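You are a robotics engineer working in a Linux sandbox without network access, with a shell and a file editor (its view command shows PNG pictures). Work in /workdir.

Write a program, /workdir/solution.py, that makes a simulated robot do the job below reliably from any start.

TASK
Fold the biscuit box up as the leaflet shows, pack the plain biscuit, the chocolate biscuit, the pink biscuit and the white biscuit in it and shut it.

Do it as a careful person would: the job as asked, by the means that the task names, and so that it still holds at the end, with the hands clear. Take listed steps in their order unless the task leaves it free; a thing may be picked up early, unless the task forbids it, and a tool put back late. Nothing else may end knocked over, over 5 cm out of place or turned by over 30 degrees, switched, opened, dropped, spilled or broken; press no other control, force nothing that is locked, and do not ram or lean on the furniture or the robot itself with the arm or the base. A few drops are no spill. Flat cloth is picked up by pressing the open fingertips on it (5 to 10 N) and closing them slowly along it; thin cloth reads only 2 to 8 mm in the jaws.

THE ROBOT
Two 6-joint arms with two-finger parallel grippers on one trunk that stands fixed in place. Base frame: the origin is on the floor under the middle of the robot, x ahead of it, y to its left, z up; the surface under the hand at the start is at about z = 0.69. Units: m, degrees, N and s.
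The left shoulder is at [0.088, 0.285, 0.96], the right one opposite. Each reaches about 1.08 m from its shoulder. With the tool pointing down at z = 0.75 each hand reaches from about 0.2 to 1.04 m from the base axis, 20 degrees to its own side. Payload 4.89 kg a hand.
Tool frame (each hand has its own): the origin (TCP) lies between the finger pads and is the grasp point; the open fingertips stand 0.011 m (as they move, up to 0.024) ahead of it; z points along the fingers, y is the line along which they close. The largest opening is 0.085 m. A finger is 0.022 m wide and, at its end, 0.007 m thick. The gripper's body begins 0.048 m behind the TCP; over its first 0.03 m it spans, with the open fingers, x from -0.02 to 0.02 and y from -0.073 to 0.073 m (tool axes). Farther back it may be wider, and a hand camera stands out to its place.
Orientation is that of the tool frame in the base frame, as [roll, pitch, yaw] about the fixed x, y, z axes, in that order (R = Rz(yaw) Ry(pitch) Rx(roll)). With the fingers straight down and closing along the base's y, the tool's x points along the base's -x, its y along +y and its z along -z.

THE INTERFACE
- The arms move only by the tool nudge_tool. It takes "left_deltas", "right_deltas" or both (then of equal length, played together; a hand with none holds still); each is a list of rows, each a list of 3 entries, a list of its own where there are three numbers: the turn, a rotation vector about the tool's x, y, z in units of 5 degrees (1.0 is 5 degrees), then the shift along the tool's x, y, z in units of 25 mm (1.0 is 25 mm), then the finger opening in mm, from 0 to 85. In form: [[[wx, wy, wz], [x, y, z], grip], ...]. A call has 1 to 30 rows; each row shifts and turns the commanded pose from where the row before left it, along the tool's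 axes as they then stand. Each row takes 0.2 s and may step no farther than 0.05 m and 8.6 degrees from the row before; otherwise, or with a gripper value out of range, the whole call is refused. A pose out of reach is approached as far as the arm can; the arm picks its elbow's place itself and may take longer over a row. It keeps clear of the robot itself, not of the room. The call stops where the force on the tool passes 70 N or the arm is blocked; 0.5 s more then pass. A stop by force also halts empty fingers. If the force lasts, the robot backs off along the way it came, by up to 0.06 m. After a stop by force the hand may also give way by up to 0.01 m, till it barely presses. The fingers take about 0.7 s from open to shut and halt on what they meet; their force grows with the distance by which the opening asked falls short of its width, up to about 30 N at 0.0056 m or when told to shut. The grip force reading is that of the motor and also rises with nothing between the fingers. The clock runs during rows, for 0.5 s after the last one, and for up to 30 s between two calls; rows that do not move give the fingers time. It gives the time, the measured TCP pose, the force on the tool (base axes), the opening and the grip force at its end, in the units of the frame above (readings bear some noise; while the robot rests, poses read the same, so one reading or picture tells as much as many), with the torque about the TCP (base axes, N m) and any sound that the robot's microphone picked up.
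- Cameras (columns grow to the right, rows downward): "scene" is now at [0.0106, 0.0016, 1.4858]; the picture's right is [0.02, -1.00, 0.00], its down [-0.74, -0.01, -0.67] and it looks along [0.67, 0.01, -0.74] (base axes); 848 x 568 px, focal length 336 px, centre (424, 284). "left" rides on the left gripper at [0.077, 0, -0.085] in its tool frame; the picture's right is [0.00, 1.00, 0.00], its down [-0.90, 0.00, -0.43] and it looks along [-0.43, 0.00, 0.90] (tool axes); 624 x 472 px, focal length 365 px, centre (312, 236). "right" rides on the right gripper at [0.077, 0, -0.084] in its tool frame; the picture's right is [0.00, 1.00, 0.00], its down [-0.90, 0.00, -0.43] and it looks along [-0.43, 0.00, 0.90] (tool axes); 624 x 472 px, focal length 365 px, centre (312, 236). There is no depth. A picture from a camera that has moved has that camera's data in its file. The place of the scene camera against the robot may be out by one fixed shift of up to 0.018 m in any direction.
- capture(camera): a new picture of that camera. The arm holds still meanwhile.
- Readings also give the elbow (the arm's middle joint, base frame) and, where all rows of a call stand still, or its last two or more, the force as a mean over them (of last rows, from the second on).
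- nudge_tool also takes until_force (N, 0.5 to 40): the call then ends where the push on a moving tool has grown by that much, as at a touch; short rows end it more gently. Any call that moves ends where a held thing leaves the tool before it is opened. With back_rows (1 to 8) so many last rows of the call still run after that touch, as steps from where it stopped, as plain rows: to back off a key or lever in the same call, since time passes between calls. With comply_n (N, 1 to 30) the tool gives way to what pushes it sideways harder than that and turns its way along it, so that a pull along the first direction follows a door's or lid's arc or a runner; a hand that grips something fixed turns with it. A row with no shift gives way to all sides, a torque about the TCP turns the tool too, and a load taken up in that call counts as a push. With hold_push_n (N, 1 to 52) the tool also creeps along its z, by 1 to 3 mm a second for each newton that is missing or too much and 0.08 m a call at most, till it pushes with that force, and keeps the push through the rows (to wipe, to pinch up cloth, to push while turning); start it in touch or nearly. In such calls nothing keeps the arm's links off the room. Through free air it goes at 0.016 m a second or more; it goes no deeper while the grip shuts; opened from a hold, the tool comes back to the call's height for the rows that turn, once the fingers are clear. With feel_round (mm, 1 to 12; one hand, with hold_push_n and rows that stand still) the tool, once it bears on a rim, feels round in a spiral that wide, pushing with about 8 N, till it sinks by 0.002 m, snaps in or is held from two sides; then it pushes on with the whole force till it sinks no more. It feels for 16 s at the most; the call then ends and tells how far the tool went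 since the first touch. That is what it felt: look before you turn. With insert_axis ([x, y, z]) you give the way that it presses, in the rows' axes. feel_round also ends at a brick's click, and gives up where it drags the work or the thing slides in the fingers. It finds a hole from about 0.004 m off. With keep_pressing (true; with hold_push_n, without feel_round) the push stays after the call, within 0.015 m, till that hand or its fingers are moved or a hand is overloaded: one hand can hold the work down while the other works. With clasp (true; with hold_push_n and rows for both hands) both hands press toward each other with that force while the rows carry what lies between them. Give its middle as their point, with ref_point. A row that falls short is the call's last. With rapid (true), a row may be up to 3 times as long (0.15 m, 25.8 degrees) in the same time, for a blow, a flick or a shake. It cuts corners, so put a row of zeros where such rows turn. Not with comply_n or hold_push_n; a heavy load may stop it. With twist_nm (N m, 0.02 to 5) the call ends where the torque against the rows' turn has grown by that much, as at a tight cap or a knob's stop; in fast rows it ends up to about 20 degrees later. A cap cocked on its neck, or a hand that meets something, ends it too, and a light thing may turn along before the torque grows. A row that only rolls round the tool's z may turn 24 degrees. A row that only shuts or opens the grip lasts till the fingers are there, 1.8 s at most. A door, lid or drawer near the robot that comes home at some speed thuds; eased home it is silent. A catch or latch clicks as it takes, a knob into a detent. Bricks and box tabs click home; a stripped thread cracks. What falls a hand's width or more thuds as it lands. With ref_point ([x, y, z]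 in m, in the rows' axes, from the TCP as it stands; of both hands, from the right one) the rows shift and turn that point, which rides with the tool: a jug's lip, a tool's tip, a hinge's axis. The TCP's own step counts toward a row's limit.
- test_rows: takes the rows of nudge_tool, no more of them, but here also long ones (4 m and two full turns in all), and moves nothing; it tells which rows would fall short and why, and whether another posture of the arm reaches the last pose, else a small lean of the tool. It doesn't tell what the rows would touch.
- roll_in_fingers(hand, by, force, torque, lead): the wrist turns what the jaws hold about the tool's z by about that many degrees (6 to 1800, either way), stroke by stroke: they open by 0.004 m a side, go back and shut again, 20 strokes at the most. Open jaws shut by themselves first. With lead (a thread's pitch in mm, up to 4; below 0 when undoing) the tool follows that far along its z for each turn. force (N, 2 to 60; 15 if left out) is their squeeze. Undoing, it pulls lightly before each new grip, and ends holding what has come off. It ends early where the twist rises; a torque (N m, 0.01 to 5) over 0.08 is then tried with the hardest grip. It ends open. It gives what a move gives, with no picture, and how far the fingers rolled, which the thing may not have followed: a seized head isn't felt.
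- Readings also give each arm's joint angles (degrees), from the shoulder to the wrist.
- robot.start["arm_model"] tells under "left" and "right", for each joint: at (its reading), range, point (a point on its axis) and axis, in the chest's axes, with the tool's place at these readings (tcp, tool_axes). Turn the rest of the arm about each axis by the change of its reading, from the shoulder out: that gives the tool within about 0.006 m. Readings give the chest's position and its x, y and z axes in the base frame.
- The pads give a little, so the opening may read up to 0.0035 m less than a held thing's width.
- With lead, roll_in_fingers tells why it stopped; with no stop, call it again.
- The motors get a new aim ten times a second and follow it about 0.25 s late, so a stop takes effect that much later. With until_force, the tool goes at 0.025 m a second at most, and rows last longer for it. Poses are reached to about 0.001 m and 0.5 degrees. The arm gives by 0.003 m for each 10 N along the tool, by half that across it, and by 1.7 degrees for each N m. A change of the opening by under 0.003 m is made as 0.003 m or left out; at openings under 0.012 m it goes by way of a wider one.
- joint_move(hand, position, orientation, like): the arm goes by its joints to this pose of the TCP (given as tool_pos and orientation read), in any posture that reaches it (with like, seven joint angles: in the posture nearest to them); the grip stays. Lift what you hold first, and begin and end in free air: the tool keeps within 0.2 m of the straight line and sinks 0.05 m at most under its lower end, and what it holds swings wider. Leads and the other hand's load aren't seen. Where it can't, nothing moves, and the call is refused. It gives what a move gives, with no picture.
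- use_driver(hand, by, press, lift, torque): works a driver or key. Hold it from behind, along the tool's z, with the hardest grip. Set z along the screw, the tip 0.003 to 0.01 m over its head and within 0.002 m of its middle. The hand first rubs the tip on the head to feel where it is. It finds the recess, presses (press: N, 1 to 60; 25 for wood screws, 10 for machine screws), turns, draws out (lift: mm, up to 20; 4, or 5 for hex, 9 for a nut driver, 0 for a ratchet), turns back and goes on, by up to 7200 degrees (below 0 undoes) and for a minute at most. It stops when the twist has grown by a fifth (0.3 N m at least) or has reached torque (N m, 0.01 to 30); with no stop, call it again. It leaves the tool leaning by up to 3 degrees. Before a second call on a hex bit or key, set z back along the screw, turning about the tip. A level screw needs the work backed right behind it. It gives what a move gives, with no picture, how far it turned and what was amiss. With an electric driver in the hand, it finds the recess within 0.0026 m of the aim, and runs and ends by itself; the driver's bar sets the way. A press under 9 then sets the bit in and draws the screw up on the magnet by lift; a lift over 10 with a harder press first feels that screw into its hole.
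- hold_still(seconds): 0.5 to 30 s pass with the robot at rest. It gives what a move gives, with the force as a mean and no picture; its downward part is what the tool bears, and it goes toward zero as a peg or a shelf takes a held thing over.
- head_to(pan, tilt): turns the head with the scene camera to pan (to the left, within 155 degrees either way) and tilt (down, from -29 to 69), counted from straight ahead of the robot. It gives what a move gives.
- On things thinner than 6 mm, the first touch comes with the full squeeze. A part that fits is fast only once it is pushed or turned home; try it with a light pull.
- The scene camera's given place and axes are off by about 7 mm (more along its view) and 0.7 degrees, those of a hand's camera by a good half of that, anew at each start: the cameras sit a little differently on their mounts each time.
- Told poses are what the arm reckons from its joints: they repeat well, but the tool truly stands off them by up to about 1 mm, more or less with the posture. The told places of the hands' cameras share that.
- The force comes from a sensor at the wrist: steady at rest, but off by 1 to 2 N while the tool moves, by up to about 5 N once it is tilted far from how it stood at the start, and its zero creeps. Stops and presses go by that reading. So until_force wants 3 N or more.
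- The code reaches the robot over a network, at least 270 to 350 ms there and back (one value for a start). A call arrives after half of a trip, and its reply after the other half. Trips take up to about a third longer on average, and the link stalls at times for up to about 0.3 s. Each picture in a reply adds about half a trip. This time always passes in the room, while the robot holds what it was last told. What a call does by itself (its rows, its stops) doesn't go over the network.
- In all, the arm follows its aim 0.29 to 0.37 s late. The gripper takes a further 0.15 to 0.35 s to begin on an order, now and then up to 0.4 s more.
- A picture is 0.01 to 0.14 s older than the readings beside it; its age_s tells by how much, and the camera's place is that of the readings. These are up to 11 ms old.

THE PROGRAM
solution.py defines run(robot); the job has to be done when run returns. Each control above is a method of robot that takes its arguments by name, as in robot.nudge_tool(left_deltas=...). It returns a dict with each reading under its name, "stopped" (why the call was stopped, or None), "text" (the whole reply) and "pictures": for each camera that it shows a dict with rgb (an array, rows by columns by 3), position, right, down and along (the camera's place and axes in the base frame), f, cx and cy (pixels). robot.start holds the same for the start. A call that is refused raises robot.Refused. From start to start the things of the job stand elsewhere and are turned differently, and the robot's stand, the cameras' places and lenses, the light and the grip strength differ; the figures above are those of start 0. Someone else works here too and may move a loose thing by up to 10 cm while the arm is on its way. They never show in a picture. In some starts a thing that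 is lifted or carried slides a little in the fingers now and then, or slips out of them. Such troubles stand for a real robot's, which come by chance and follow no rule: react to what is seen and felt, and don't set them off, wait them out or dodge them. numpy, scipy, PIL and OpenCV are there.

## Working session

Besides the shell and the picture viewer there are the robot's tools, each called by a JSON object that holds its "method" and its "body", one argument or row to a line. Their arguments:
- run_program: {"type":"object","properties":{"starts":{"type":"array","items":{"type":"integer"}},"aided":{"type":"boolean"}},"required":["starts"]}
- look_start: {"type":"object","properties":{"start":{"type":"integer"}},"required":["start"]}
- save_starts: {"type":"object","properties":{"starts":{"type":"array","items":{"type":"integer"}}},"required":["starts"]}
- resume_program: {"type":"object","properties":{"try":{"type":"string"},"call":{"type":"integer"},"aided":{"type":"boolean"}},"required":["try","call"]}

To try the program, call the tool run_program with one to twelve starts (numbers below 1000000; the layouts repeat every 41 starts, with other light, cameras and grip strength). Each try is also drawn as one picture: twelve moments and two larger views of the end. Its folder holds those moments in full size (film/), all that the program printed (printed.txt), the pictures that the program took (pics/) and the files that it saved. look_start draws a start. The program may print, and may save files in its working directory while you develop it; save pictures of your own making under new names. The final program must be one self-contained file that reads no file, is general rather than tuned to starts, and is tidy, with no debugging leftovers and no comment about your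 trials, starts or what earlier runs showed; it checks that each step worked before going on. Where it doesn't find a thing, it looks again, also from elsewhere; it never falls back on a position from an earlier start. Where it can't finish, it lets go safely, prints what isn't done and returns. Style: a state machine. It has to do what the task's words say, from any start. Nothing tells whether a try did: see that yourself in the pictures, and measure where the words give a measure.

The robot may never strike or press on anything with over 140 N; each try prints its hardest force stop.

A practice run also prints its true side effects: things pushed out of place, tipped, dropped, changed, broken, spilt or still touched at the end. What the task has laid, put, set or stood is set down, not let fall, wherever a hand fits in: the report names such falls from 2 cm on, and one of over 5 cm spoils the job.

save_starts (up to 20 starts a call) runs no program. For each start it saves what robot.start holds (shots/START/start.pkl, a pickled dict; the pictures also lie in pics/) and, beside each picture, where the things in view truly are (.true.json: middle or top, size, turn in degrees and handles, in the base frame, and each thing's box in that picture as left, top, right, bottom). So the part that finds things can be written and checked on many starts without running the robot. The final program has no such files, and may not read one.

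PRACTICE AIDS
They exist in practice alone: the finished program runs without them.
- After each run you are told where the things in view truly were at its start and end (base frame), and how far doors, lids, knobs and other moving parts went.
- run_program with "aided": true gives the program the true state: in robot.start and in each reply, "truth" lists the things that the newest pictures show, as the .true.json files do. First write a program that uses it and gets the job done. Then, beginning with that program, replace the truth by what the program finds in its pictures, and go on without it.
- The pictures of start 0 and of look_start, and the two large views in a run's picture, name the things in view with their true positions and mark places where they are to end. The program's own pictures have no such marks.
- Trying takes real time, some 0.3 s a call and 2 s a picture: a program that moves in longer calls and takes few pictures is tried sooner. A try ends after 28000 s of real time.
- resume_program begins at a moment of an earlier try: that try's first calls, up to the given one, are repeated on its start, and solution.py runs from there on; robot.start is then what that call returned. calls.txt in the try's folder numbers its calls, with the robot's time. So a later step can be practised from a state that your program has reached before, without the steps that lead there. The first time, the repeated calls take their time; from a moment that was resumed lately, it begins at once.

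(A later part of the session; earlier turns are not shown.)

{"method": "run_program", "body": {
  "starts": [40,164,165,167,168,172,173,174,176,179,180,181]
}}

```text
start 40: the program ran to its end; ended at 1098 s after 442 calls; force stops 0; side effects: none; picture: runs/056_start40/film.png
truly, at the start (base frame, m): biscuit box middle [0.673, -0.065, 0.691], turned -103.0 degrees; plain biscuit middle [0.733, 0.279, 0.708], turned 115.0 degrees; biscuit box inside top [0.674, -0.066, 0.693], turned -103.0 degrees; chocolate biscuit middle [0.657, 0.241, 0.708], turned 165.0 degrees; pink biscuit middle [0.772, 0.195, 0.708], turned -145.0 degrees; white biscuit middle [0.695, 0.157, 0.708], turned -95.0 degrees; biscuit box right side middle [0.648, -0.174, 0.691], turned to 0.0 degrees (shut 90.0, open 0.0); biscuit box right front ear middle [0.548, -0.151, 0.691], turned to -0.0 degrees (shut 90.0, open 0.0); biscuit box front wall middle [0.573, -0.042, 0.691], turned to -0.0 degrees (shut 90.0, open 0.0); biscuit box wall top middle [0.545, -0.036, 0.691], turned to -0.0 degrees (shut 90.0, open 0.0); biscuit box inner wall middle [0.517, -0.03, 0.691], turned to -0.0 degrees (shut 90.0, open 0.0); biscuit box right back ear middle [0.747, -0.197, 0.691], turned to 0.0 degrees (shut 90.0, open 0.0); biscuit tray middle [0.714, 0.219, 0.694], turned -155.0 degrees; biscuit box back wall middle [0.772, -0.088, 0.691], turned to -0.0 degrees (shut 90.0, open 0.0); biscuit box left side middle [0.698, 0.044, 0.691], turned to -0.0 degrees (shut 90.0, open 0.0); biscuit box left front ear middle [0.598, 0.067, 0.691], turned to -0.0 degrees (shut 90.0, open 0.0)
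truly, at the end (base frame, m): biscuit box middle [0.625, -0.049, 0.691], turned -180.0 degrees; plain biscuit middle [0.662, -0.079, 0.707], turned 109.0 degrees; biscuit box inside top [0.625, -0.05, 0.693], turned -180.0 degrees; chocolate biscuit middle [0.589, -0.022, 0.707], turned 159.0 degrees; pink biscuit middle [0.591, -0.081, 0.707], turned -151.0 degrees; white biscuit middle [0.66, -0.021, 0.707], turned -102.0 degrees; biscuit box right back ear middle [0.567, -0.122, 0.717], turned to 89.4 degrees (shut 90.0, open 0.0); biscuit box back wall middle [0.625, -0.126, 0.717], turned to 87.4 degrees (shut 90.0, open 0.0); biscuit tray middle [0.714, 0.219, 0.694], turned -155.0 degrees; biscuit box left back ear middle [0.683, -0.122, 0.717], turned to 89.4 degrees (shut 90.0, open 0.0); biscuit box right lid wing middle [0.544, -0.052, 0.724], turned to 91.4 degrees (shut 90.0, open 0.0)
truly, parts that move: biscuit box right side turns from 90 (shut) to 0 (open) degrees: 0 at the start, 0 to 137.8 on the way, 89.2 at the end; biscuit box right front ear turns from 90 (shut) to 0 (open) degrees: -0 at the start, -6.7 to 144.7 on the way, 89.6 at the end; biscuit box front wall turns from 90 (shut) to 0 (open) degrees: -0 at the start, -0 to 90.6 on the way, 89.4 at the end; biscuit box wall top turns from 90 (shut) to 0 (open) degrees: -0 at the start, -0 to 98.4 on the way, 88.7 at the end; biscuit box inner wall turns from 90 (shut) to 0 (open) degrees: -0 at the start, -0 to 109.1 on the way, 90.5 at the end; biscuit box right back ear turns from 90 (shut) to 0 (open) degrees: 0 at the start, -6.7 to 149.6 on the way, 89.4 at the end; biscuit box back wall turns from 90 (shut) to 0 (open) degrees: -0 at the start, -0.2 to 89.6 on the way, 87.4 at the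 end; biscuit box left side turns from 90 (shut) to 0 (open) degrees: -0 at the start, -0 to 135.5 on the way, 89.7 at the end
The biscuits are packed and the box is shut.

start 164: the program ran to its end; ended at 1147 s after 436 calls; force stops 0; side effects: none; picture: runs/056_start164/film.png
truly, at the start (base frame, m): biscuit box middle [0.722, -0.101, 0.691], turned -116.0 degrees; plain biscuit middle [0.791, 0.125, 0.708], turned -16.0 degrees; biscuit box inside top [0.724, -0.101, 0.693], turned -116.0 degrees; chocolate biscuit middle [0.812, 0.207, 0.708], turned 34.0 degrees; pink biscuit middle [0.702, 0.151, 0.708], turned 84.0 degrees; white biscuit middle [0.723, 0.234, 0.708], turned 134.0 degrees; biscuit tray middle [0.757, 0.179, 0.694], turned 74.0 degrees; biscuit box right side middle [0.674, -0.202, 0.691], turned to -0.0 degrees (shut 90.0, open 0.0); biscuit box right front ear middle [0.582, -0.157, 0.691], turned to -0.0 degrees (shut 90.0, open 0.0); biscuit box right back ear middle [0.766, -0.246, 0.691], turned to 0.0 degrees (shut 90.0, open 0.0); biscuit box front wall middle [0.63, -0.056, 0.691], turned to -0.0 degrees (shut 90.0, open 0.0); biscuit box wall top middle [0.604, -0.044, 0.691], turned to -0.0 degrees (shut 90.0, open 0.0); box leaflet middle [0.998, 0.229, 0.823], turned -90.0 degrees; biscuit box inner wall middle [0.578, -0.032, 0.691], turned to -0.0 degrees (shut 90.0, open 0.0); biscuit box back wall middle [0.815, -0.145, 0.691], turned to -0.0 degrees (shut 90.0, open 0.0); biscuit box left front ear middle [0.678, 0.045, 0.691], turned to -0.0 degrees (shut 90.0, open 0.0)
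truly, at the end (base frame, m): biscuit box middle [0.624, -0.096, 0.691], turned 179.0 degrees; plain biscuit middle [0.661, -0.128, 0.707], turned -23.0 degrees; biscuit box inside top [0.624, -0.098, 0.693], turned 179.0 degrees; chocolate biscuit middle [0.589, -0.067, 0.707], turned 26.0 degrees; pink biscuit middle [0.59, -0.127, 0.707], turned 77.0 degrees; white biscuit middle [0.66, -0.067, 0.707], turned 126.0 degrees; biscuit box right back ear middle [0.565, -0.169, 0.717], turned to 89.4 degrees (shut 90.0, open 0.0); biscuit box back wall middle [0.624, -0.174, 0.717], turned to 87.4 degrees (shut 90.0, open 0.0); biscuit box right lid wing middle [0.543, -0.099, 0.725], turned to 92.3 degrees (shut 90.0, open 0.0); biscuit box left back ear middle [0.682, -0.17, 0.717], turned to 89.4 degrees (shut 90.0, open 0.0); biscuit box right side middle [0.537, -0.095, 0.717], turned to 89.1 degrees (shut 90.0, open 0.0); biscuit box lid middle [0.624, -0.103, 0.744], turned to 91.4 degrees (shut 90.0, open 0.0)
truly, parts that move: biscuit box right side turns from 90 (shut) to 0 (open) degrees: -0 at the start, -0 to 135.5 on the way, 89.1 at the end; biscuit box right front ear turns from 90 (shut) to 0 (open) degrees: -0 at the start, -2.2 to 150.8 on the way, 89.6 at the end; biscuit box right back ear turns from 90 (shut) to 0 (open) degrees: 0 at the start, -2.2 to 148 on the way, 89.4 at the end; biscuit box front wall turns from 90 (shut) to 0 (open) degrees: -0 at the start, -0 to 90.6 on the way, 89.4 at the end; biscuit box wall top turns from 90 (shut) to 0 (open) degrees: -0 at the start, -0 to 92.9 on the way, 86.9 at the end; biscuit box inner wall turns from 90 (shut) to 0 (open) degrees: -0 at the start, -0 to 108.4 on the way, 92.3 at the end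; biscuit box back wall turns from 90 (shut) to 0 (open) degrees: -0 at the start, -0 to 89.7 on the way, 87.4 at the end; biscuit box left front ear turns from 90 (shut) to 0 (open) degrees: -0 at the start, -4.3 to 151.7 on the way, 89.6 at the end
The biscuits are packed and the box is shut.

start 165: the program ran to its end; ended at 1129 s after 435 calls; force stops 0; side effects: none; picture: runs/056_start165/film.png
truly, at the start (base frame, m): biscuit box middle [0.677, -0.035, 0.691], turned -109.0 degrees; plain biscuit middle [0.702, 0.198, 0.708], turned -105.0 degrees; biscuit box inside top [0.679, -0.036, 0.693], turned -109.0 degrees; chocolate biscuit middle [0.785, 0.177, 0.708], turned -55.0 degrees; pink biscuit middle [0.728, 0.287, 0.708], turned -5.0 degrees; white biscuit middle [0.811, 0.267, 0.708], turned 45.0 degrees; biscuit box right front ear middle [0.544, -0.107, 0.691], turned to -0.0 degrees (shut 90.0, open 0.0); biscuit box right side middle [0.64, -0.141, 0.691], turned to 0.0 degrees (shut 90.0, open 0.0); biscuit box front wall middle [0.581, -0.002, 0.691], turned to -0.0 degrees (shut 90.0, open 0.0); biscuit box wall top middle [0.553, 0.008, 0.691], turned to -0.0 degrees (shut 90.0, open 0.0); biscuit box inner wall middle [0.527, 0.017, 0.691], turned to -0.0 degrees (shut 90.0, open 0.0); biscuit box right back ear middle [0.736, -0.175, 0.691], turned to 0.0 degrees (shut 90.0, open 0.0); biscuit tray middle [0.756, 0.232, 0.694], turned -15.0 degrees; biscuit box back wall middle [0.774, -0.069, 0.691], turned to -0.0 degrees (shut 90.0, open 0.0); biscuit box left front ear middle [0.617, 0.104, 0.691], turned to -0.0 degrees (shut 90.0, open 0.0); biscuit box left side middle [0.714, 0.071, 0.691], turned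 to -0.0 degrees (shut 90.0, open 0.0)
truly, at the end (base frame, m): biscuit box middle [0.624, -0.054, 0.691], turned 179.0 degrees; plain biscuit middle [0.66, -0.088, 0.707], turned -114.0 degrees; biscuit box inside top [0.624, -0.056, 0.693], turned 179.0 degrees; chocolate biscuit middle [0.59, -0.028, 0.707], turned -63.0 degrees; pink biscuit middle [0.588, -0.086, 0.707], turned -13.0 degrees; white biscuit middle [0.66, -0.027, 0.707], turned 36.0 degrees; biscuit box right back ear middle [0.564, -0.127, 0.717], turned to 89.4 degrees (shut 90.0, open 0.0); biscuit box back wall middle [0.623, -0.132, 0.717], turned to 87.4 degrees (shut 90.0, open 0.0); biscuit tray middle [0.756, 0.232, 0.694], turned -15.0 degrees; biscuit box left back ear middle [0.681, -0.128, 0.717], turned to 89.4 degrees (shut 90.0, open 0.0); biscuit box right lid wing middle [0.542, -0.057, 0.724], turned to 92.3 degrees (shut 90.0, open 0.0); biscuit box right side middle [0.537, -0.053, 0.717], turned to 89.2 degrees (shut 90.0, open 0.0)
truly, parts that move: biscuit box right front ear turns from 90 (shut) to 0 (open) degrees: -0 at the start, -6.7 to 148.1 on the way, 89.6 at the end; biscuit box right side turns from 90 (shut) to 0 (open) degrees: 0 at the start, 0 to 137.8 on the way, 89.2 at the end; biscuit box front wall turns from 90 (shut) to 0 (open) degrees: -0 at the start, -0 to 90.6 on the way, 89.4 at the end; biscuit box wall top turns from 90 (shut) to 0 (open) degrees: -0 at the start, -0 to 98.1 on the way, 88.5 at the end; biscuit box inner wall turns from 90 (shut) to 0 (open) degrees: -0 at the start, -0 to 108.8 on the way, 90.7 at the end; biscuit box right back ear turns from 90 (shut) to 0 (open) degrees: 0 at the start, -6.6 to 148 on the way, 89.4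 at the end; biscuit box back wall turns from 90 (shut) to 0 (open) degrees: -0 at the start, -0.2 to 90.5 on the way, 87.4 at the end; biscuit box left front ear turns from 90 (shut) to 0 (open) degrees: -0 at the start, -9.1 to 146.3 on the way, 89.6 at the end
The biscuits are packed and the box is shut.

start 167: the program ran to its end; ended at 1103 s after 441 calls; force stops 0; side effects: none; picture: runs/056_start167/film.png
truly, at the start (base frame, m): biscuit box middle [0.664, -0.13, 0.691], turned -90.0 degrees; plain biscuit middle [0.713, 0.172, 0.708], turned 33.0 degrees; biscuit box inside top [0.666, -0.13, 0.693], turned -90.0 degrees; chocolate biscuit middle [0.664, 0.242, 0.708], turned 83.0 degrees; pink biscuit middle [0.635, 0.121, 0.708], turned 133.0 degrees; white biscuit middle [0.586, 0.191, 0.708], turned -177.0 degrees; box leaflet middle [0.93, 0.237, 0.823], turned -93.0 degrees; biscuit tray middle [0.65, 0.182, 0.694], turned 123.0 degrees; biscuit box right side middle [0.664, -0.242, 0.691], turned to -0.0 degrees (shut 90.0, open 0.0); biscuit box right back ear middle [0.766, -0.242, 0.691], turned to 0.0 degrees (shut 90.0, open 0.0); biscuit box right front ear middle [0.562, -0.242, 0.691], turned to -0.0 degrees (shut 90.0, open 0.0); biscuit box right lid wing middle [0.867, -0.232, 0.691], turned to 0.0 degrees (shut 90.0, open 0.0); biscuit box back wall middle [0.767, -0.13, 0.691], turned to -0.0 degrees (shut 90.0, open 0.0); biscuit box front wall middle [0.562, -0.13, 0.691], turned to -0.0 degrees (shut 90.0, open 0.0); biscuit box lid middle [0.864, -0.13, 0.691], turned to 0.0 degrees (shut 90.0, open 0.0); biscuit box wall top middle [0.533, -0.13, 0.691], turned to -0.0 degrees (shut 90.0, open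 0.0)
truly, at the end (base frame, m): biscuit box middle [0.624, -0.098, 0.691], turned 180.0 degrees; plain biscuit middle [0.662, -0.13, 0.707], turned 27.0 degrees; biscuit box inside top [0.624, -0.1, 0.693], turned 180.0 degrees; chocolate biscuit middle [0.588, -0.072, 0.707], turned 77.0 degrees; pink biscuit middle [0.589, -0.132, 0.707], turned 126.0 degrees; white biscuit middle [0.659, -0.072, 0.707], turned 177.0 degrees; biscuit box right back ear middle [0.565, -0.172, 0.717], turned to 89.4 degrees (shut 90.0, open 0.0); biscuit box back wall middle [0.624, -0.176, 0.717], turned to 87.5 degrees (shut 90.0, open 0.0); biscuit tray middle [0.65, 0.182, 0.694], turned 123.0 degrees; biscuit box right lid wing middle [0.542, -0.102, 0.724], turned to 91.3 degrees (shut 90.0, open 0.0); biscuit box right side middle [0.537, -0.098, 0.717], turned to 89.2 degrees (shut 90.0, open 0.0); biscuit box left back ear middle [0.682, -0.172, 0.717], turned to 89.4 degrees (shut 90.0, open 0.0); biscuit box lid middle [0.624, -0.105, 0.744], turned to 91.6 degrees (shut 90.0, open 0.0)
truly, parts that move: biscuit box right side turns from 90 (shut) to 0 (open) degrees: -0 at the start, -0 to 136.6 on the way, 89.2 at the end; biscuit box right back ear turns from 90 (shut) to 0 (open) degrees: 0 at the start, -4.3 to 150.1 on the way, 89.4 at the end; biscuit box right front ear turns from 90 (shut) to 0 (open) degrees: -0 at the start, -4.3 to 148.4 on the way, 89.6 at the end; biscuit box right lid wing turns from 90 (shut) to 0 (open) degrees: 0 at the start, 0 to 152.8 on the way, 91.3 at the end; biscuit box back wall turns from 90 (shut) to 0 (open) degrees: -0 at the start, -0.1 to 89.4 on the way, 87.5 at the end; biscuit box front wall turns from 90 (shut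) to 0 (open) degrees: -0 at the start, -0 to 90.6 on the way, 89.4 at the end; biscuit box lid turns from 90 (shut) to 0 (open) degrees: 0 at the start, -2.7 to 91.6 on the way, 91.6 at the end; biscuit box wall top turns from 90 (shut) to 0 (open) degrees: -0 at the start, -0 to 97.2 on the way, 89.3 at the end
The biscuits are packed and the box is shut.

start 168: the program ran to its end; ended at 1158 s after 446 calls; force stops 0; side effects: none; picture: runs/056_start168/film.png
truly, at the start (base frame, m): biscuit box middle [0.692, -0.141, 0.691], turned -93.0 degrees; plain biscuit middle [0.802, 0.188, 0.708], turned 103.0 degrees; biscuit box inside top [0.694, -0.141, 0.693], turned -93.0 degrees; chocolate biscuit middle [0.72, 0.166, 0.708], turned 153.0 degrees; pink biscuit middle [0.822, 0.097, 0.708], turned -157.0 degrees; white biscuit middle [0.74, 0.075, 0.708], turned -107.0 degrees; biscuit box right side middle [0.687, -0.253, 0.691], turned to -0.0 degrees (shut 90.0, open 0.0); biscuit box right back ear middle [0.788, -0.258, 0.691], turned to 0.0 degrees (shut 90.0, open 0.0); biscuit box right front ear middle [0.584, -0.248, 0.691], turned to -0.0 degrees (shut 90.0, open 0.0); biscuit box right lid wing middle [0.89, -0.252, 0.691], turned to 0.0 degrees (shut 90.0, open 0.0); biscuit box back wall middle [0.794, -0.146, 0.691], turned to -0.0 degrees (shut 90.0, open 0.0); biscuit box front wall middle [0.59, -0.136, 0.691], turned to -0.0 degrees (shut 90.0, open 0.0); biscuit box wall top middle [0.561, -0.135, 0.691], turned to -0.0 degrees (shut 90.0, open 0.0); biscuit box lid middle [0.891, -0.151, 0.691], turned to 0.0 degrees (shut 90.0, open 0.0); biscuit box left front ear middle [0.595, -0.024, 0.691], turned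 to -0.0 degrees (shut 90.0, open 0.0); biscuit tray middle [0.771, 0.132, 0.694], turned -167.0 degrees
truly, at the end (base frame, m): biscuit box middle [0.626, -0.129, 0.691], turned -180.0 degrees; plain biscuit middle [0.664, -0.161, 0.707], turned 97.0 degrees; biscuit box inside top [0.626, -0.131, 0.693], turned -180.0 degrees; chocolate biscuit middle [0.59, -0.103, 0.707], turned 147.0 degrees; pink biscuit middle [0.592, -0.162, 0.707], turned -163.0 degrees; white biscuit middle [0.663, -0.101, 0.707], turned -113.0 degrees; biscuit box right back ear middle [0.568, -0.203, 0.717], turned to 89.4 degrees (shut 90.0, open 0.0); biscuit box back wall middle [0.626, -0.207, 0.717], turned to 87.4 degrees (shut 90.0, open 0.0); biscuit box right lid wing middle [0.545, -0.133, 0.725], turned to 91.6 degrees (shut 90.0, open 0.0); biscuit box right side middle [0.539, -0.129, 0.717], turned to 89.1 degrees (shut 90.0, open 0.0); biscuit box left back ear middle [0.685, -0.203, 0.717], turned to 89.4 degrees (shut 90.0, open 0.0); biscuit box lid middle [0.626, -0.136, 0.744], turned to 91.1 degrees (shut 90.0, open 0.0); biscuit box left lid wing middle [0.708, -0.133, 0.725], turned to 92.0 degrees (shut 90.0, open 0.0)
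truly, parts that move: biscuit box right side turns from 90 (shut) to 0 (open) degrees: -0 at the start, -0 to 137.1 on the way, 89.1 at the end; biscuit box right back ear turns from 90 (shut) to 0 (open) degrees: 0 at the start, -5.3 to 148.4 on the way, 89.4 at the end; biscuit box right front ear turns from 90 (shut) to 0 (open) degrees: -0 at the start, -5.3 to 147.2 on the way, 89.6 at the end; biscuit box right lid wing turns from 90 (shut) to 0 (open) degrees: 0 at the start, 0 to 153.5 on the way, 91.6 at the end; biscuit box back wall turns from 90 (shut) to 0 (open) degrees: -0 at the start, -0.4 to 90 on the way, 87.4 at the end; biscuit box front wall turns from 90 (shut) to 0 (open) degrees: -0 at the start, -0 to 90.6 on the way, 89.4 at the end; biscuit box wall top turns from 90 (shut) to 0 (open) degrees: -0 at the start, -0 to 97.9 on the way, 86.8 at the end; biscuit box lid turns from 90 (shut) to 0 (open) degrees: 0 at the start, -2.8 to 91.1 on the way, 91.1 at the end
The biscuits are packed and the box is shut.

start 172: the program ran to its end; ended at 1071 s after 438 calls; force stops 0; side effects: none; picture: runs/056_start172/film.png
truly, at the start (base frame, m): biscuit box middle [0.667, -0.166, 0.691], turned -105.0 degrees; plain biscuit middle [0.812, 0.173, 0.708], turned 80.0 degrees; biscuit box inside top [0.669, -0.167, 0.693], turned -105.0 degrees; chocolate biscuit middle [0.728, 0.186, 0.708], turned 130.0 degrees; pink biscuit middle [0.795, 0.081, 0.708], turned 180.0 degrees; white biscuit middle [0.711, 0.094, 0.708], turned -130.0 degrees; biscuit box right side middle [0.639, -0.275, 0.691], turned to 0.0 degrees (shut 90.0, open 0.0); biscuit box right front ear middle [0.54, -0.248, 0.691], turned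 to -0.0 degrees (shut 90.0, open 0.0); biscuit box right back ear middle [0.737, -0.3, 0.691], turned to 0.0 degrees (shut 90.0, open 0.0); biscuit box front wall middle [0.568, -0.14, 0.691], turned to -0.0 degrees (shut 90.0, open 0.0); biscuit box wall top middle [0.54, -0.133, 0.691], turned to -0.0 degrees (shut 90.0, open 0.0); biscuit box back wall middle [0.766, -0.192, 0.691], turned to -0.0 degrees (shut 90.0, open 0.0); biscuit box inner wall middle [0.513, -0.125, 0.691], turned to -0.0 degrees (shut 90.0, open 0.0); biscuit box right lid wing middle [0.837, -0.316, 0.691], turned to 0.0 degrees (shut 90.0, open 0.0); biscuit box left side middle [0.696, -0.058, 0.691], turned to -0.0 degrees (shut 90.0, open 0.0); biscuit box lid middle [0.86, -0.217, 0.691], turned to 0.0 degrees (shut 90.0, open 0.0)
truly, at the end (base frame, m): biscuit box middle [0.621, -0.116, 0.691], turned 180.0 degrees; plain biscuit middle [0.657, -0.149, 0.707], turned 73.0 degrees; biscuit box inside top [0.621, -0.118, 0.693], turned 180.0 degrees; chocolate biscuit middle [0.585, -0.09, 0.707], turned 123.0 degrees; pink biscuit middle [0.585, -0.149, 0.707], turned 174.0 degrees; white biscuit middle [0.657, -0.09, 0.707], turned -134.0 degrees; biscuit box right back ear middle [0.563, -0.19, 0.717], turned to 89.4 degrees (shut 90.0, open 0.0); biscuit box back wall middle [0.621, -0.194, 0.717], turned to 87.5 degrees (shut 90.0, open 0.0); biscuit box right lid wing middle [0.54, -0.12, 0.724], turned to 93.6 degrees (shut 90.0, open 0.0); biscuit box right side middle [0.534, -0.116, 0.717], turned to 89.2 degrees (shut 90.0, open 0.0); biscuit box left back ear middle [0.679, -0.19, 0.717], turned to 89.4 degrees (shut 90.0, open 0.0); biscuit box lid middle [0.621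, -0.124, 0.744], turned to 91.6 degrees (shut 90.0, open 0.0); biscuit box left lid wing middle [0.702, -0.12, 0.724], turned to 92.2 degrees (shut 90.0, open 0.0)
truly, parts that move: biscuit box right side turns from 90 (shut) to 0 (open) degrees: 0 at the start, 0 to 137.5 on the way, 89.2 at the end; biscuit box right front ear turns from 90 (shut) to 0 (open) degrees: -0 at the start, -6 to 148.6 on the way, 89.6 at the end; biscuit box right back ear turns from 90 (shut) to 0 (open) degrees: 0 at the start, -6 to 146.9 on the way, 89.4 at the end; biscuit box front wall turns from 90 (shut) to 0 (open) degrees: -0 at the start, -0 to 90.5 on the way, 89.4 at the end; biscuit box wall top turns from 90 (shut) to 0 (open) degrees: -0 at the start, -0 to 97.9 on the way, 89.3 at the end; biscuit box back wall turns from 90 (shut) to 0 (open) degrees: -0 at the start, -0 to 89.7 on the way, 87.5 at the end; biscuit box inner wall turns from 90 (shut) to 0 (open) degrees: -0 at the start, -0 to 108.8 on the way, 89.9 at the end; biscuit box right lid wing turns from 90 (shut) to 0 (open) degrees: 0 at the start, 0 to 157 on the way, 93.6 at the end
The biscuits are packed and the box is shut.

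start 173: the program ran to its end; ended at 1114 s after 444 calls; force stops 0; side effects: none; picture: runs/056_start173/film.png
truly, at the start (base frame, m): biscuit box middle [0.696, -0.072, 0.691], turned -102.0 degrees; plain biscuit middle [0.588, 0.23, 0.708], turned 168.0 degrees; biscuit box inside top [0.698, -0.072, 0.693], turned -102.0 degrees; chocolate biscuit middle [0.573, 0.146, 0.708], turned -142.0 degrees; pink biscuit middle [0.679, 0.21, 0.708], turned -92.0 degrees; white biscuit middle [0.664, 0.126, 0.708], turned -42.0 degrees; biscuit box right side middle [0.673, -0.181, 0.691], turned to -0.0 degrees (shut 90.0, open 0.0); biscuit box right front ear middle [0.572, -0.16, 0.691], turned to -0.0 degrees (shut 90.0, open 0.0); biscuit box right back ear middle [0.772, -0.202, 0.691], turned to 0.0 degrees (shut 90.0, open 0.0); biscuit box front wall middle [0.596, -0.05, 0.691], turned to -0.0 degrees (shut 90.0, open 0.0); biscuit box wall top middle [0.568, -0.044, 0.691], turned to -0.0 degrees (shut 90.0, open 0.0); biscuit tray middle [0.626, 0.178, 0.694], turned -102.0 degrees; biscuit box back wall middle [0.796, -0.093, 0.691], turned to -0.0 degrees (shut 90.0, open 0.0); biscuit box inner wall middle [0.54, -0.038, 0.691], turned to -0.0 degrees (shut 90.0, open 0.0); biscuit box left side middle [0.719, 0.038, 0.691], turned to -0.0 degrees (shut 90.0, open 0.0); biscuit box right lid wing middle [0.873, -0.213, 0.691], turned to 0.0 degrees (shut 90.0, open 0.0)
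truly, at the end (base frame, m): biscuit box middle [0.62, -0.053, 0.691], turned 179.0 degrees; plain biscuit middle [0.657, -0.084, 0.707], turned 160.0 degrees; biscuit box inside top [0.62, -0.055, 0.693], turned 179.0 degrees; chocolate biscuit middle [0.585, -0.025, 0.707], turned -150.0 degrees; pink biscuit middle [0.585, -0.083, 0.707], turned -99.0 degrees; white biscuit middle [0.657, -0.026, 0.707], turned -49.0 degrees; biscuit tray middle [0.626, 0.178, 0.694], turned -102.0 degrees; biscuit box right back ear middle [0.561, -0.126, 0.717], turned to 89.4 degrees (shut 90.0, open 0.0); biscuit box back wall middle [0.619, -0.131, 0.717], turned to 87.5 degrees (shut 90.0, open 0.0); biscuit box left back ear middle [0.677, -0.127, 0.717], turned to 89.4 degrees (shut 90.0, open 0.0); biscuit box right lid wing middle [0.538, -0.056, 0.724], turned to 92.0 degrees (shut 90.0, open 0.0); floured tray middle [0.762, -0.649, 0.707], turned -86.0 degrees; biscuit box right side middle [0.533, -0.052, 0.717], turned to 89.2 degrees (shut 90.0, open 0.0)
truly, parts that move: biscuit box right side turns from 90 (shut) to 0 (open) degrees: -0 at the start, -0 to 136.3 on the way, 89.2 at the end; biscuit box right front ear turns from 90 (shut) to 0 (open) degrees: -0 at the start, -3.6 to 147.7 on the way, 89.6 at the end; biscuit box right back ear turns from 90 (shut) to 0 (open) degrees: 0 at the start, -3.6 to 147.9 on the way, 89.4 at the end; biscuit box front wall turns from 90 (shut) to 0 (open) degrees: -0 at the start, -0 to 90.6 on the way, 89.4 at the end; biscuit box wall top turns from 90 (shut) to 0 (open) degrees: -0 at the start, -0 to 97.3 on the way, 88.3 at the end; biscuit box back wall turns from 90 (shut) to 0 (open) degrees: -0 at the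 start, -0.1 to 88.9 on the way, 87.5 at the end; biscuit box inner wall turns from 90 (shut) to 0 (open) degrees: -0 at the start, -0 to 108.3 on the way, 90.9 at the end; biscuit box left side turns from 90 (shut) to 0 (open) degrees: -0 at the start, -0 to 137.1 on the way, 89.8 at the end
The biscuits are packed and the box is shut.

start 174: the program ran to its end; ended at 1121 s after 438 calls; force stops 0; side effects: none; picture: runs/056_start174/film.png
truly, at the start (base frame, m): biscuit box middle [0.69, -0.193, 0.691], turned -92.0 degrees; plain biscuit middle [0.752, 0.027, 0.708], turned 14.0 degrees; biscuit box inside top [0.691, -0.193, 0.693], turned -92.0 degrees; chocolate biscuit middle [0.729, 0.109, 0.708], turned 64.0 degrees; pink biscuit middle [0.662, 0.005, 0.708], turned 114.0 degrees; white biscuit middle [0.639, 0.087, 0.708], turned 164.0 degrees; biscuit box right side middle [0.685, -0.305, 0.691], turned to -0.0 degrees (shut 90.0, open 0.0); biscuit box right front ear middle [0.583, -0.301, 0.691], turned to -0.0 degrees (shut 90.0, open 0.0); biscuit tray middle [0.696, 0.057, 0.694], turned 104.0 degrees; biscuit box right back ear middle [0.787, -0.309, 0.691], turned to 0.0 degrees (shut 90.0, open 0.0); biscuit box front wall middle [0.588, -0.189, 0.691], turned to -0.0 degrees (shut 90.0, open 0.0); biscuit box wall top middle [0.559, -0.188, 0.691], turned to -0.0 degrees (shut 90.0, open 0.0); biscuit box back wall middle [0.792, -0.197, 0.691], turned to -0.0 degrees (shut 90.0, open 0.0); biscuit box inner wall middle [0.53, -0.187, 0.691], turned to -0.0 degrees (shut 90.0, open 0.0); box leaflet middle [0.938, 0.154, 0.823], turned -87.0 degrees; biscuit box right lid wing middle [0.888, -0.302,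 0.691], turned to 0.0 degrees (shut 90.0, open 0.0)
truly, at the end (base frame, m): biscuit box middle [0.624, -0.175, 0.691], turned 180.0 degrees; plain biscuit middle [0.66, -0.208, 0.707], turned 8.0 degrees; biscuit box inside top [0.624, -0.177, 0.693], turned 180.0 degrees; chocolate biscuit middle [0.589, -0.148, 0.707], turned 57.0 degrees; pink biscuit middle [0.59, -0.207, 0.707], turned 107.0 degrees; white biscuit middle [0.661, -0.148, 0.707], turned 157.0 degrees; biscuit box right back ear middle [0.565, -0.248, 0.717], turned to 89.4 degrees (shut 90.0, open 0.0); biscuit box back wall middle [0.624, -0.253, 0.717], turned to 87.5 degrees (shut 90.0, open 0.0); biscuit box right lid wing middle [0.543, -0.178, 0.724], turned to 92.4 degrees (shut 90.0, open 0.0); biscuit box right side middle [0.537, -0.174, 0.717], turned to 89.1 degrees (shut 90.0, open 0.0); biscuit box lid middle [0.624, -0.182, 0.744], turned to 91.5 degrees (shut 90.0, open 0.0); biscuit box left back ear middle [0.682, -0.249, 0.717], turned to 89.4 degrees (shut 90.0, open 0.0); biscuit box right front ear middle [0.567, -0.101, 0.717], turned to 89.6 degrees (shut 90.0, open 0.0); biscuit box left lid wing middle [0.705, -0.179, 0.724], turned to 92.3 degrees (shut 90.0, open 0.0); biscuit box wall top middle [0.625, -0.101, 0.743], turned to 87.2 degrees (shut 90.0, open 0.0); biscuit box lid flap middle [0.625, -0.11, 0.724], turned to 88.1 degrees (shut 90.0, open 0.0)
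truly, parts that move: biscuit box right side turns from 90 (shut) to 0 (open) degrees: -0 at the start, -0 to 135 on the way, 89.1 at the end; biscuit box right front ear turns from 90 (shut) to 0 (open) degrees: -0 at the start, -1.4 to 150 on the way, 89.6 at the end; biscuit box right back ear turns from 90 (shut) to 0 (open) degrees: 0 at the start, -1.4 to 147.3 on the way, 89.4 at the end; biscuit box front wall turns from 90 (shut) to 0 (open) degrees: -0 at the start, -0 to 90.6 on the way, 89.4 at the end; biscuit box wall top turns from 90 (shut) to 0 (open) degrees: -0 at the start, -0 to 96.4 on the way, 87.2 at the end; biscuit box back wall turns from 90 (shut) to 0 (open) degrees: -0 at the start, -0.2 to 89.2 on the way, 87.5 at the end; biscuit box inner wall turns from 90 (shut) to 0 (open) degrees: -0 at the start, -0 to 109.2 on the way, 92 at the end; biscuit box right lid wing turns from 90 (shut) to 0 (open) degrees: 0 at the start, 0 to 155.6 on the way, 92.4 at the end
The biscuits are packed and the box is shut.

start 176: the program ran to its end; ended at 1111 s after 445 calls; force stops 0; side effects: none; picture: runs/056_start176/film.png
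truly, at the start (base frame, m): biscuit box middle [0.684, -0.076, 0.691], turned -87.0 degrees; plain biscuit middle [0.747, 0.252, 0.708], turned 104.0 degrees; biscuit box inside top [0.685, -0.076, 0.693], turned -87.0 degrees; chocolate biscuit middle [0.665, 0.23, 0.708], turned 154.0 degrees; pink biscuit middle [0.769, 0.161, 0.708], turned -156.0 degrees; white biscuit middle [0.687, 0.139, 0.708], turned -106.0 degrees; biscuit box wall top middle [0.553, -0.082, 0.691], turned to -0.0 degrees (shut 90.0, open 0.0); biscuit box inner wall middle [0.524, -0.083, 0.691], turned to -0.0 degrees (shut 90.0, open 0.0); biscuit box front wall middle [0.582, -0.081, 0.691], turned to -0.0 degrees (shut 90.0, open 0.0); biscuit box right front ear middle [0.587, -0.193, 0.691], turned to -0.0 degrees (shut 90.0, open 0.0); biscuit box left front ear middle [0.576, 0.031, 0.691], turned to -0.0 degrees (shut 90.0, open 0.0); biscuit box right side middle [0.689, -0.188, 0.691], turned to -0.0 degrees (shut 90.0, open 0.0); biscuit box left side middle [0.678, 0.036, 0.691], turned to -0.0 degrees (shut 90.0, open 0.0); biscuit box back wall middle [0.786, -0.071, 0.691], turned to -0.0 degrees (shut 90.0, open 0.0); biscuit box right back ear middle [0.791, -0.183, 0.691], turned to 0.0 degrees (shut 90.0, open 0.0); biscuit box left back ear middle [0.78, 0.041, 0.691], turned to 0.0 degrees (shut 90.0, open 0.0)
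truly, at the end (base frame, m): biscuit box middle [0.625, -0.063, 0.691], turned 180.0 degrees; plain biscuit middle [0.663, -0.099, 0.707], turned 96.0 degrees; biscuit box inside top [0.625, -0.065, 0.693], turned 180.0 degrees; chocolate biscuit middle [0.591, -0.038, 0.707], turned 147.0 degrees; pink biscuit middle [0.593, -0.098, 0.707], turned -163.0 degrees; white biscuit middle [0.665, -0.039, 0.707], turned -114.0 degrees; biscuit box right back ear middle [0.567, -0.137, 0.717], turned to 89.4 degrees (shut 90.0, open 0.0); biscuit box back wall middle [0.625, -0.141, 0.717], turned to 87.4 degrees (shut 90.0, open 0.0); biscuit tray middle [0.717, 0.196, 0.694], turned -166.0 degrees; biscuit box right lid wing middle [0.544, -0.067, 0.725], turned to 92.7 degrees (shut 90.0, open 0.0); biscuit box left back ear middle [0.683, -0.137, 0.717], turned to 89.4 degrees (shut 90.0, open 0.0); biscuit box right side middle [0.538, -0.063, 0.717], turned to 89.1 degrees (shut 90.0, open 0.0); biscuit box lid middle [0.625, -0.071, 0.744], turned to 91.3 degrees (shut 90.0, open 0.0); floured tray middle [0.751, -0.671, 0.707], turned -91.0 degrees
truly, parts that move: biscuit box wall top turns from 90 (shut) to 0 (open) degrees: -0 at the start, -0 to 97.2 on the way, 87.3 at the end; biscuit box inner wall turns from 90 (shut) to 0 (open) degrees: -0 at the start, -0 to 109 on the way, 91.9 at the end; biscuit box front wall turns from 90 (shut) to 0 (open) degrees: -0 at the start, -0 to 90.6 on the way, 89.4 at the end; biscuit box right front ear turns from 90 (shut) to 0 (open) degrees: -0 at the start, -2 to 148.2 on the way, 89.6 at the end; biscuit box left front ear turns from 90 (shut) to 0 (open) degrees: -0 at the start, -6.1 to 149.1 on the way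, 89.6 at the end; biscuit box right side turns from 90 (shut) to 0 (open) degrees: -0 at the start, -0 to 135.4 on the way, 89.1 at the end; biscuit box left side turns from 90 (shut) to 0 (open) degrees: -0 at the start, -0 to 137.5 on the way, 89.6 at the end; biscuit box back wall turns from 90 (shut) to 0 (open) degrees: -0 at the start, -0.5 to 89.1 on the way, 87.4 at the end
The biscuits are packed and the box is shut.

start 179: the program ran to its end; ended at 897 s after 325 calls; force stops 0; side effects: none; picture: runs/056_start179/film.png
truly, at the start (base frame, m): biscuit box middle [0.719, -0.159, 0.691], turned -107.0 degrees; plain biscuit middle [0.746, 0.171, 0.708], turned 78.0 degrees; biscuit box inside top [0.721, -0.159, 0.693], turned -107.0 degrees; chocolate biscuit middle [0.663, 0.188, 0.708], turned 128.0 degrees; pink biscuit middle [0.725, 0.081, 0.708], turned 178.0 degrees; white biscuit middle [0.642, 0.097, 0.708], turned -132.0 degrees; biscuit tray middle [0.694, 0.135, 0.694], turned 168.0 degrees; biscuit box right side middle [0.687, -0.266, 0.691], turned to -0.0 degrees (shut 90.0, open 0.0); biscuit box right back ear middle [0.784, -0.295, 0.691], turned to 0.0 degrees (shut 90.0, open 0.0); biscuit box right front ear middle [0.589, -0.236, 0.691], turned to -0.0 degrees (shut 90.0, open 0.0); biscuit box left front ear middle [0.654, -0.022, 0.691], turned to -0.0 degrees (shut 90.0, open 0.0); box leaflet middle [0.989, 0.205, 0.823], turned -89.0 degrees; biscuit box right lid wing middle [0.884, -0.314, 0.691], turned to 0.0 degrees (shut 90.0, open 0.0); biscuit box back wall middle [0.817, -0.188, 0.691], turned to -0.0 degrees (shut 90.0, open 0.0); biscuit box front wall middle [0.621, -0.129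, 0.691], turned to -0.0 degrees (shut 90.0, open 0.0); biscuit box left side middle [0.752, -0.051, 0.691], turned to -0.0 degrees (shut 90.0, open 0.0)
truly, at the end (base frame, m): biscuit box middle [0.632, -0.138, 0.692], turned -178.0 degrees; plain biscuit middle [0.746, 0.171, 0.708], turned 78.0 degrees; biscuit box inside top [0.632, -0.14, 0.693], turned -178.0 degrees; chocolate biscuit middle [0.663, 0.188, 0.708], turned 128.0 degrees; pink biscuit middle [0.725, 0.081, 0.708], turned 178.0 degrees; white biscuit middle [0.642, 0.097, 0.708], turned -132.0 degrees; biscuit box right lid wing middle [0.536, -0.342, 0.707], turned to 0.1 degrees (shut 90.0, open 0.0); biscuit box lid flap middle [0.64, -0.426, 0.725], turned to 0.9 degrees (shut 90.0, open 0.0); biscuit box lid middle [0.637, -0.336, 0.706], turned to 11.7 degrees (shut 90.0, open 0.0); biscuit box right back ear middle [0.575, -0.215, 0.717], turned to 86.0 degrees (shut 90.0, open 0.0); biscuit box back wall middle [0.635, -0.24, 0.692], turned to -0.1 degrees (shut 90.0, open 0.0); biscuit box left lid wing middle [0.739, -0.336, 0.707], turned to 0.4 degrees (shut 90.0, open 0.0); biscuit box right side middle [0.545, -0.14, 0.717], turned to 89.2 degrees (shut 90.0, open 0.0); biscuit box left back ear middle [0.718, -0.237, 0.717], turned to 6.7 degrees (shut 90.0, open 0.0); biscuit box right front ear middle [0.572, -0.066, 0.717], turned to 89.6 degrees (shut 90.0, open 0.0)
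truly, parts that move: biscuit box right side turns from 90 (shut) to 0 (open) degrees: -0 at the start, -0 to 137.8 on the way, 89.2 at the end; biscuit box right back ear turns from 90 (shut) to 0 (open) degrees: 0 at the start, -6.7 to 144.9 on the way, 86 at the end; biscuit box right front ear turns from 90 (shut) to 0 (open) degrees: -0 at the start, -6.8 to 148.5 on the way, 89.6 at the end; biscuit box left front ear turns from 90 (shut) to 0 (open) degrees: -0 at the start, -6.2 to 148.3 on the way, 89.6 at the end; biscuit box right lid wing turns from 90 (shut) to 0 (open) degrees: 0 at the start, 0 to 0.1 on the way, 0.1 at the end; biscuit box back wall turns from 90 (shut) to 0 (open) degrees: -0 at the start, -1.4 to 1.8 on the way, -0.1 at the end; biscuit box front wall turns from 90 (shut) to 0 (open) degrees: -0 at the start, -0 to 90.5 on the way, 89.4 at the end; biscuit box left side turns from 90 (shut) to 0 (open) degrees: -0 at the start, -0 to 137.5 on the way, 89.8 at the end
Setback while folding the ears in: the left front ear has not stayed folded
Setback while folding the ears in: the right front ear has not stayed folded
Setback while folding the back wall up: the lid has slipped off the finger
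Setback while folding the back wall up: the box does not show where it is held
Setback while folding the back wall up: the box does not show where it is held
Setback while folding the back wall up: the box does not show where it is held
Setback while folding the back wall up: the box does not show where it is held
Not done: folding the back wall up; folding the lid's wings in; folding the lid's flap in; packing the biscuits; shutting the lid

start 180: the program ran to its end; ended at 1132 s after 441 calls; force stops 0; side effects: none; picture: runs/056_start180/film.png
truly, at the start (base frame, m): biscuit box middle [0.741, -0.202, 0.691], turned -106.0 degrees; plain biscuit middle [0.636, 0.022, 0.708], turned -67.0 degrees; biscuit box inside top [0.743, -0.203, 0.693], turned -106.0 degrees; chocolate biscuit middle [0.713, 0.058, 0.708], turned -17.0 degrees; pink biscuit middle [0.6, 0.108, 0.708], turned 33.0 degrees; white biscuit middle [0.677, 0.143, 0.708], turned 83.0 degrees; biscuit box right side middle [0.71, -0.31, 0.691], turned to -0.0 degrees (shut 90.0, open 0.0); biscuit box right front ear middle [0.612, -0.281, 0.691], turned to -0.0 degrees (shut 90.0, open 0.0); biscuit box right back ear middle [0.808, -0.338, 0.691], turned to 0.0 degrees (shut 90.0, open 0.0); biscuit box front wall middle [0.643, -0.174, 0.691], turned to -0.0 degrees (shut 90.0, open 0.0); biscuit box back wall middle [0.84, -0.23, 0.691], turned to -0.0 degrees (shut 90.0, open 0.0); biscuit box wall top middle [0.615, -0.166, 0.691], turned to -0.0 degrees (shut 90.0, open 0.0); biscuit box inner wall middle [0.588, -0.158, 0.691], turned to -0.0 degrees (shut 90.0, open 0.0); biscuit box right lid wing middle [0.908, -0.356, 0.691], turned to 0.0 degrees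 (shut 90.0, open 0.0); biscuit box left side middle [0.773, -0.094, 0.691], turned to -0.0 degrees (shut 90.0, open 0.0); biscuit box lid middle [0.933, -0.257, 0.691], turned to 0.0 degrees (shut 90.0, open 0.0)
truly, at the end (base frame, m): biscuit box middle [0.622, -0.181, 0.691], turned -180.0 degrees; plain biscuit middle [0.66, -0.213, 0.707], turned -103.0 degrees; biscuit box inside top [0.622, -0.183, 0.693], turned -180.0 degrees; chocolate biscuit middle [0.586, -0.154, 0.707], turned -24.0 degrees; pink biscuit middle [0.586, -0.214, 0.707], turned 27.0 degrees; white biscuit middle [0.659, -0.155, 0.707], turned 77.0 degrees; biscuit box right back ear middle [0.564, -0.255, 0.717], turned to 89.4 degrees (shut 90.0, open 0.0); biscuit box back wall middle [0.622, -0.259, 0.717], turned to 87.4 degrees (shut 90.0, open 0.0); biscuit box right lid wing middle [0.541, -0.185, 0.725], turned to 91.4 degrees (shut 90.0, open 0.0); biscuit box right side middle [0.535, -0.181, 0.717], turned to 89.1 degrees (shut 90.0, open 0.0); biscuit box lid middle [0.622, -0.189, 0.744], turned to 91.2 degrees (shut 90.0, open 0.0); biscuit box left back ear middle [0.68, -0.255, 0.717], turned to 89.4 degrees (shut 90.0, open 0.0); biscuit box right front ear middle [0.564, -0.108, 0.717], turned to 89.6 degrees (shut 90.0, open 0.0); biscuit box left lid wing middle [0.703, -0.185, 0.725], turned to 92.8 degrees (shut 90.0, open 0.0); biscuit box wall top middle [0.622, -0.108, 0.743], turned to 86.4 degrees (shut 90.0, open 0.0); biscuit box lid flap middle [0.622, -0.116, 0.725], turned to 88.3 degrees (shut 90.0, open 0.0)
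truly, parts that move: biscuit box right side turns from 90 (shut) to 0 (open) degrees: -0 at the start, -0 to 135.3 on the way, 89.1 at the end; biscuit box right front ear turns from 90 (shut) to 0 (open) degrees: -0 at the start, -1.9 to 147.2 on the way, 89.6 at the end; biscuit box right back ear turns from 90 (shut) to 0 (open) degrees: 0 at the start, -1.9 to 148.6 on the way, 89.4 at the end; biscuit box front wall turns from 90 (shut) to 0 (open) degrees: -0 at the start, -0 to 90.6 on the way, 89.4 at the end; biscuit box back wall turns from 90 (shut) to 0 (open) degrees: -0 at the start, -0.1 to 89.7 on the way, 87.4 at the end; biscuit box wall top turns from 90 (shut) to 0 (open) degrees: -0 at the start, -0 to 93.9 on the way, 86.4 at the end; biscuit box inner wall turns from 90 (shut) to 0 (open) degrees: -0 at the start, -0 to 108.4 on the way, 92.8 at the end; biscuit box right lid wing turns from 90 (shut) to 0 (open) degrees: 0 at the start, 0 to 153.2 on the way, 91.4 at the end
The biscuits are packed and the box is shut.

start 181: the program ran to its end; ended at 1095 s after 449 calls; force stops 0; side effects: none; picture: runs/056_start181/film.png
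truly, at the start (base frame, m): biscuit box middle [0.664, -0.09, 0.691], turned -108.0 degrees; plain biscuit middle [0.719, 0.196, 0.708], turned 166.0 degrees; biscuit box inside top [0.665, -0.091, 0.693], turned -108.0 degrees; chocolate biscuit middle [0.701, 0.113, 0.708], turned -144.0 degrees; pink biscuit middle [0.809, 0.172, 0.708], turned -94.0 degrees; white biscuit middle [0.791, 0.089, 0.708], turned -44.0 degrees; biscuit box right front ear middle [0.531, -0.164, 0.691], turned to -0.0 degrees (shut 90.0, open 0.0); biscuit box right side middle [0.628, -0.196, 0.691], turned to 0.0 degrees (shut 90.0, open 0.0); biscuit tray middle [0.755, 0.143, 0.694], turned -104.0 degrees; biscuit box left front ear middle [0.602, 0.049, 0.691], turned to -0.0 degrees (shut 90.0, open 0.0); biscuit box front wall middle [0.567, -0.058, 0.691], turned to -0.0 degrees (shut 90.0, open 0.0); biscuit box wall top middle [0.539, -0.048, 0.691], turned to -0.0 degrees (shut 90.0, open 0.0); biscuit box inner wall middle [0.512, -0.039, 0.691], turned to -0.0 degrees (shut 90.0, open 0.0); biscuit box right back ear middle [0.725, -0.228, 0.691], turned to 0.0 degrees (shut 90.0, open 0.0); biscuit box left side middle [0.699, 0.016, 0.691], turned to -0.0 degrees (shut 90.0, open 0.0); biscuit box back wall middle [0.761, -0.122, 0.691], turned to -0.0 degrees (shut 90.0, open 0.0)
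truly, at the end (base frame, m): biscuit box middle [0.627, -0.101, 0.691], turned -180.0 degrees; plain biscuit middle [0.663, -0.132, 0.707], turned 160.0 degrees; biscuit box inside top [0.627, -0.102, 0.693], turned -180.0 degrees; chocolate biscuit middle [0.589, -0.075, 0.707], turned -151.0 degrees; pink biscuit middle [0.591, -0.134, 0.707], turned -100.0 degrees; white biscuit middle [0.661, -0.074, 0.707], turned -50.0 degrees; biscuit box right back ear middle [0.568, -0.174, 0.717], turned to 89.4 degrees (shut 90.0, open 0.0); biscuit box back wall middle [0.627, -0.178, 0.717], turned to 87.4 degrees (shut 90.0, open 0.0); biscuit box right lid wing middle [0.545, -0.104, 0.724], turned to 91.0 degrees (shut 90.0, open 0.0); biscuit box right side middle [0.54, -0.101, 0.717], turned to 89.2 degrees (shut 90.0, open 0.0); biscuit box left back ear middle [0.685, -0.174, 0.717], turned to 89.4 degrees (shut 90.0, open 0.0); biscuit box lid middle [0.627, -0.108, 0.744], turned to 91.5 degrees (shut 90.0, open 0.0)
truly, parts that move: biscuit box right front ear turns from 90 (shut) to 0 (open) degrees: -0 at the start, -5.3 to 147.9 on the way, 89.6 at the end; biscuit box right side turns from 90 (shut) to 0 (open) degrees: 0 at the start, 0 to 137.1 on the way, 89.2 at the end; biscuit box left front ear turns from 90 (shut) to 0 (open) degrees: -0 at the start, -7.5 to 146 on the way, 89.6 at the end; biscuit box front wall turns from 90 (shut) to 0 (open) degrees: -0 at the start, -0 to 90.5 on the way, 89.4 at the end; biscuit box wall top turns from 90 (shut) to 0 (open) degrees: -0 at the start, -0 to 98.1 on the way, 88.4 at the end; biscuit box inner wall turns from 90 (shut) to 0 (open) degrees: -0 at the start, -0 to 108.6 on the way, 90.8 at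 the end; biscuit box right back ear turns from 90 (shut) to 0 (open) degrees: 0 at the start, -5.2 to 148 on the way, 89.4 at the end; biscuit box left side turns from 90 (shut) to 0 (open) degrees: -0 at the start, -0 to 138.2 on the way, 89.8 at the end
The biscuits are packed and the box is shut.
```

```bash
cd /workdir; ls runs/056_start179 runs/056_start179/pics | head -150; sed -n 60,150p runs/056_start179/calls.txt | cut -c1-220
```

```text
runs/056_start179:
calls.txt
film
film.png
pics
printed.txt
solution.py

runs/056_start179/pics:
000_left.json
000_left.png
000_right.json
000_right.png
000_scene.json
000_scene.png
004_scene.json
004_scene.png
007_right.json
007_right.png
009_right.json
009_right.png
013_right.json
013_right.png
016_right.json
016_right.png
027_right.json
027_right.png
061_right.json
061_right.png
074_right.json
074_right.png
079_left.json
079_left.png
081_left.json
081_left.png
084_left.json
084_left.png
089_right.json
089_right.png
097_left.json
097_left.png
123_right.json
123_right.png
131_left.json
131_left.png
156_right.json
156_right.png
166_right.json
166_right.png
189_right.json
189_right.png
192_right.json
192_right.png
200_left.json
200_left.png
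214_right.json
214_right.png
218_right.json
218_right.png
226_right.json
226_right.png
242_right.json
242_right.png
252_right.json
252_right.png
258_right.json
258_right.png
296_left.json
296_left.png
305_left.json
305_left.png
311_right.json
311_right.png
318_right.json
318_right.png
328_left.json
328_left.png
333_right.json
333_right.png
341_left.json
341_left.png
347_right.json
347_right.png
354_left.json
354_left.png
359_right.json
359_right.png
366_left.json
366_left.png
372_right.json
372_right.png
60 150.8 s capture
61 157.7 s nudge_tool
62 158.0 s capture
63 164.0 s nudge_tool
64 165.2 s nudge_tool
65 168.4 s nudge_tool
66 168.7 s capture
67 172.7 s nudge_tool
68 176.1 s nudge_tool
69 178.3 s nudge_tool
70 180.5 s nudge_tool
71 186.1 s nudge_tool
72 187.3 s nudge_tool
73 187.6 s capture
74 189.9 s nudge_tool
75 191.9 s nudge_tool
76 193.8 s nudge_tool
77 195.7 s nudge_tool
78 197.5 s nudge_tool
79 198.9 s nudge_tool
80 200.7 s nudge_tool
81 202.3 s nudge_tool
82 204.0 s nudge_tool
83 205.8 s nudge_tool
84 207.6 s nudge_tool
85 208.8 s nudge_tool
86 215.2 s nudge_tool
87 222.3 s nudge_tool
88 227.3 s nudge_tool
89 231.5 s nudge_tool
90 233.3 s nudge_tool
91 235.4 s nudge_tool
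92 240.9 s nudge_tool
93 244.5 s nudge_tool
94 244.9 s capture
95 248.8 s nudge_tool
96 252.2 s nudge_tool
97 254.4 s nudge_tool
98 256.7 s nudge_tool
99 262.0 s nudge_tool
100 263.2 s nudge_tool
101 263.6 s capture
102 267.9 s nudge_tool
103 270.7 s nudge_tool
104 275.1 s nudge_tool
105 277.9 s nudge_tool
106 285.0 s nudge_tool
107 290.0 s nudge_tool
108 293.6 s nudge_tool
109 296.5 s nudge_tool
110 299.3 s nudge_tool
111 303.5 s nudge_tool
112 306.4 s nudge_tool
113 313.4 s nudge_tool
114 318.4 s nudge_tool
115 322.1 s nudge_tool
116 323.9 s nudge_tool
117 325.1 s nudge_tool
118 327.1 s nudge_tool
119 333.1 s nudge_tool
120 334.3 s nudge_tool
121 337.9 s nudge_tool
122 338.3 s capture
123 341.8 s nudge_tool
124 347.0 s nudge_tool
125 348.3 s nudge_tool
126 351.7 s nudge_tool
127 353.9 s nudge_tool
128 356.1 s nudge_tool
129 361.1 s nudge_tool
130 361.4 s capture
131 365.8 s nudge_tool
132 368.6 s nudge_tool
133 372.7 s nudge_tool
134 375.6 s nudge_tool
135 382.6 s nudge_tool
136 387.6 s nudge_tool
137 391.3 s nudge_tool
138 394.1 s nudge_tool
139 396.9 s nudge_tool
140 400.3 s nudge_tool
141 403.2 s nudge_tool
142 410.3 s nudge_tool
143 415.3 s nudge_tool
144 418.9 s nudge_tool
145 420.7 s nudge_tool
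146 422.1 s nudge_tool
147 424.2 s nudge_tool
148 429.2 s nudge_tool
149 432.5 s nudge_tool
150 432.9 s capture
```

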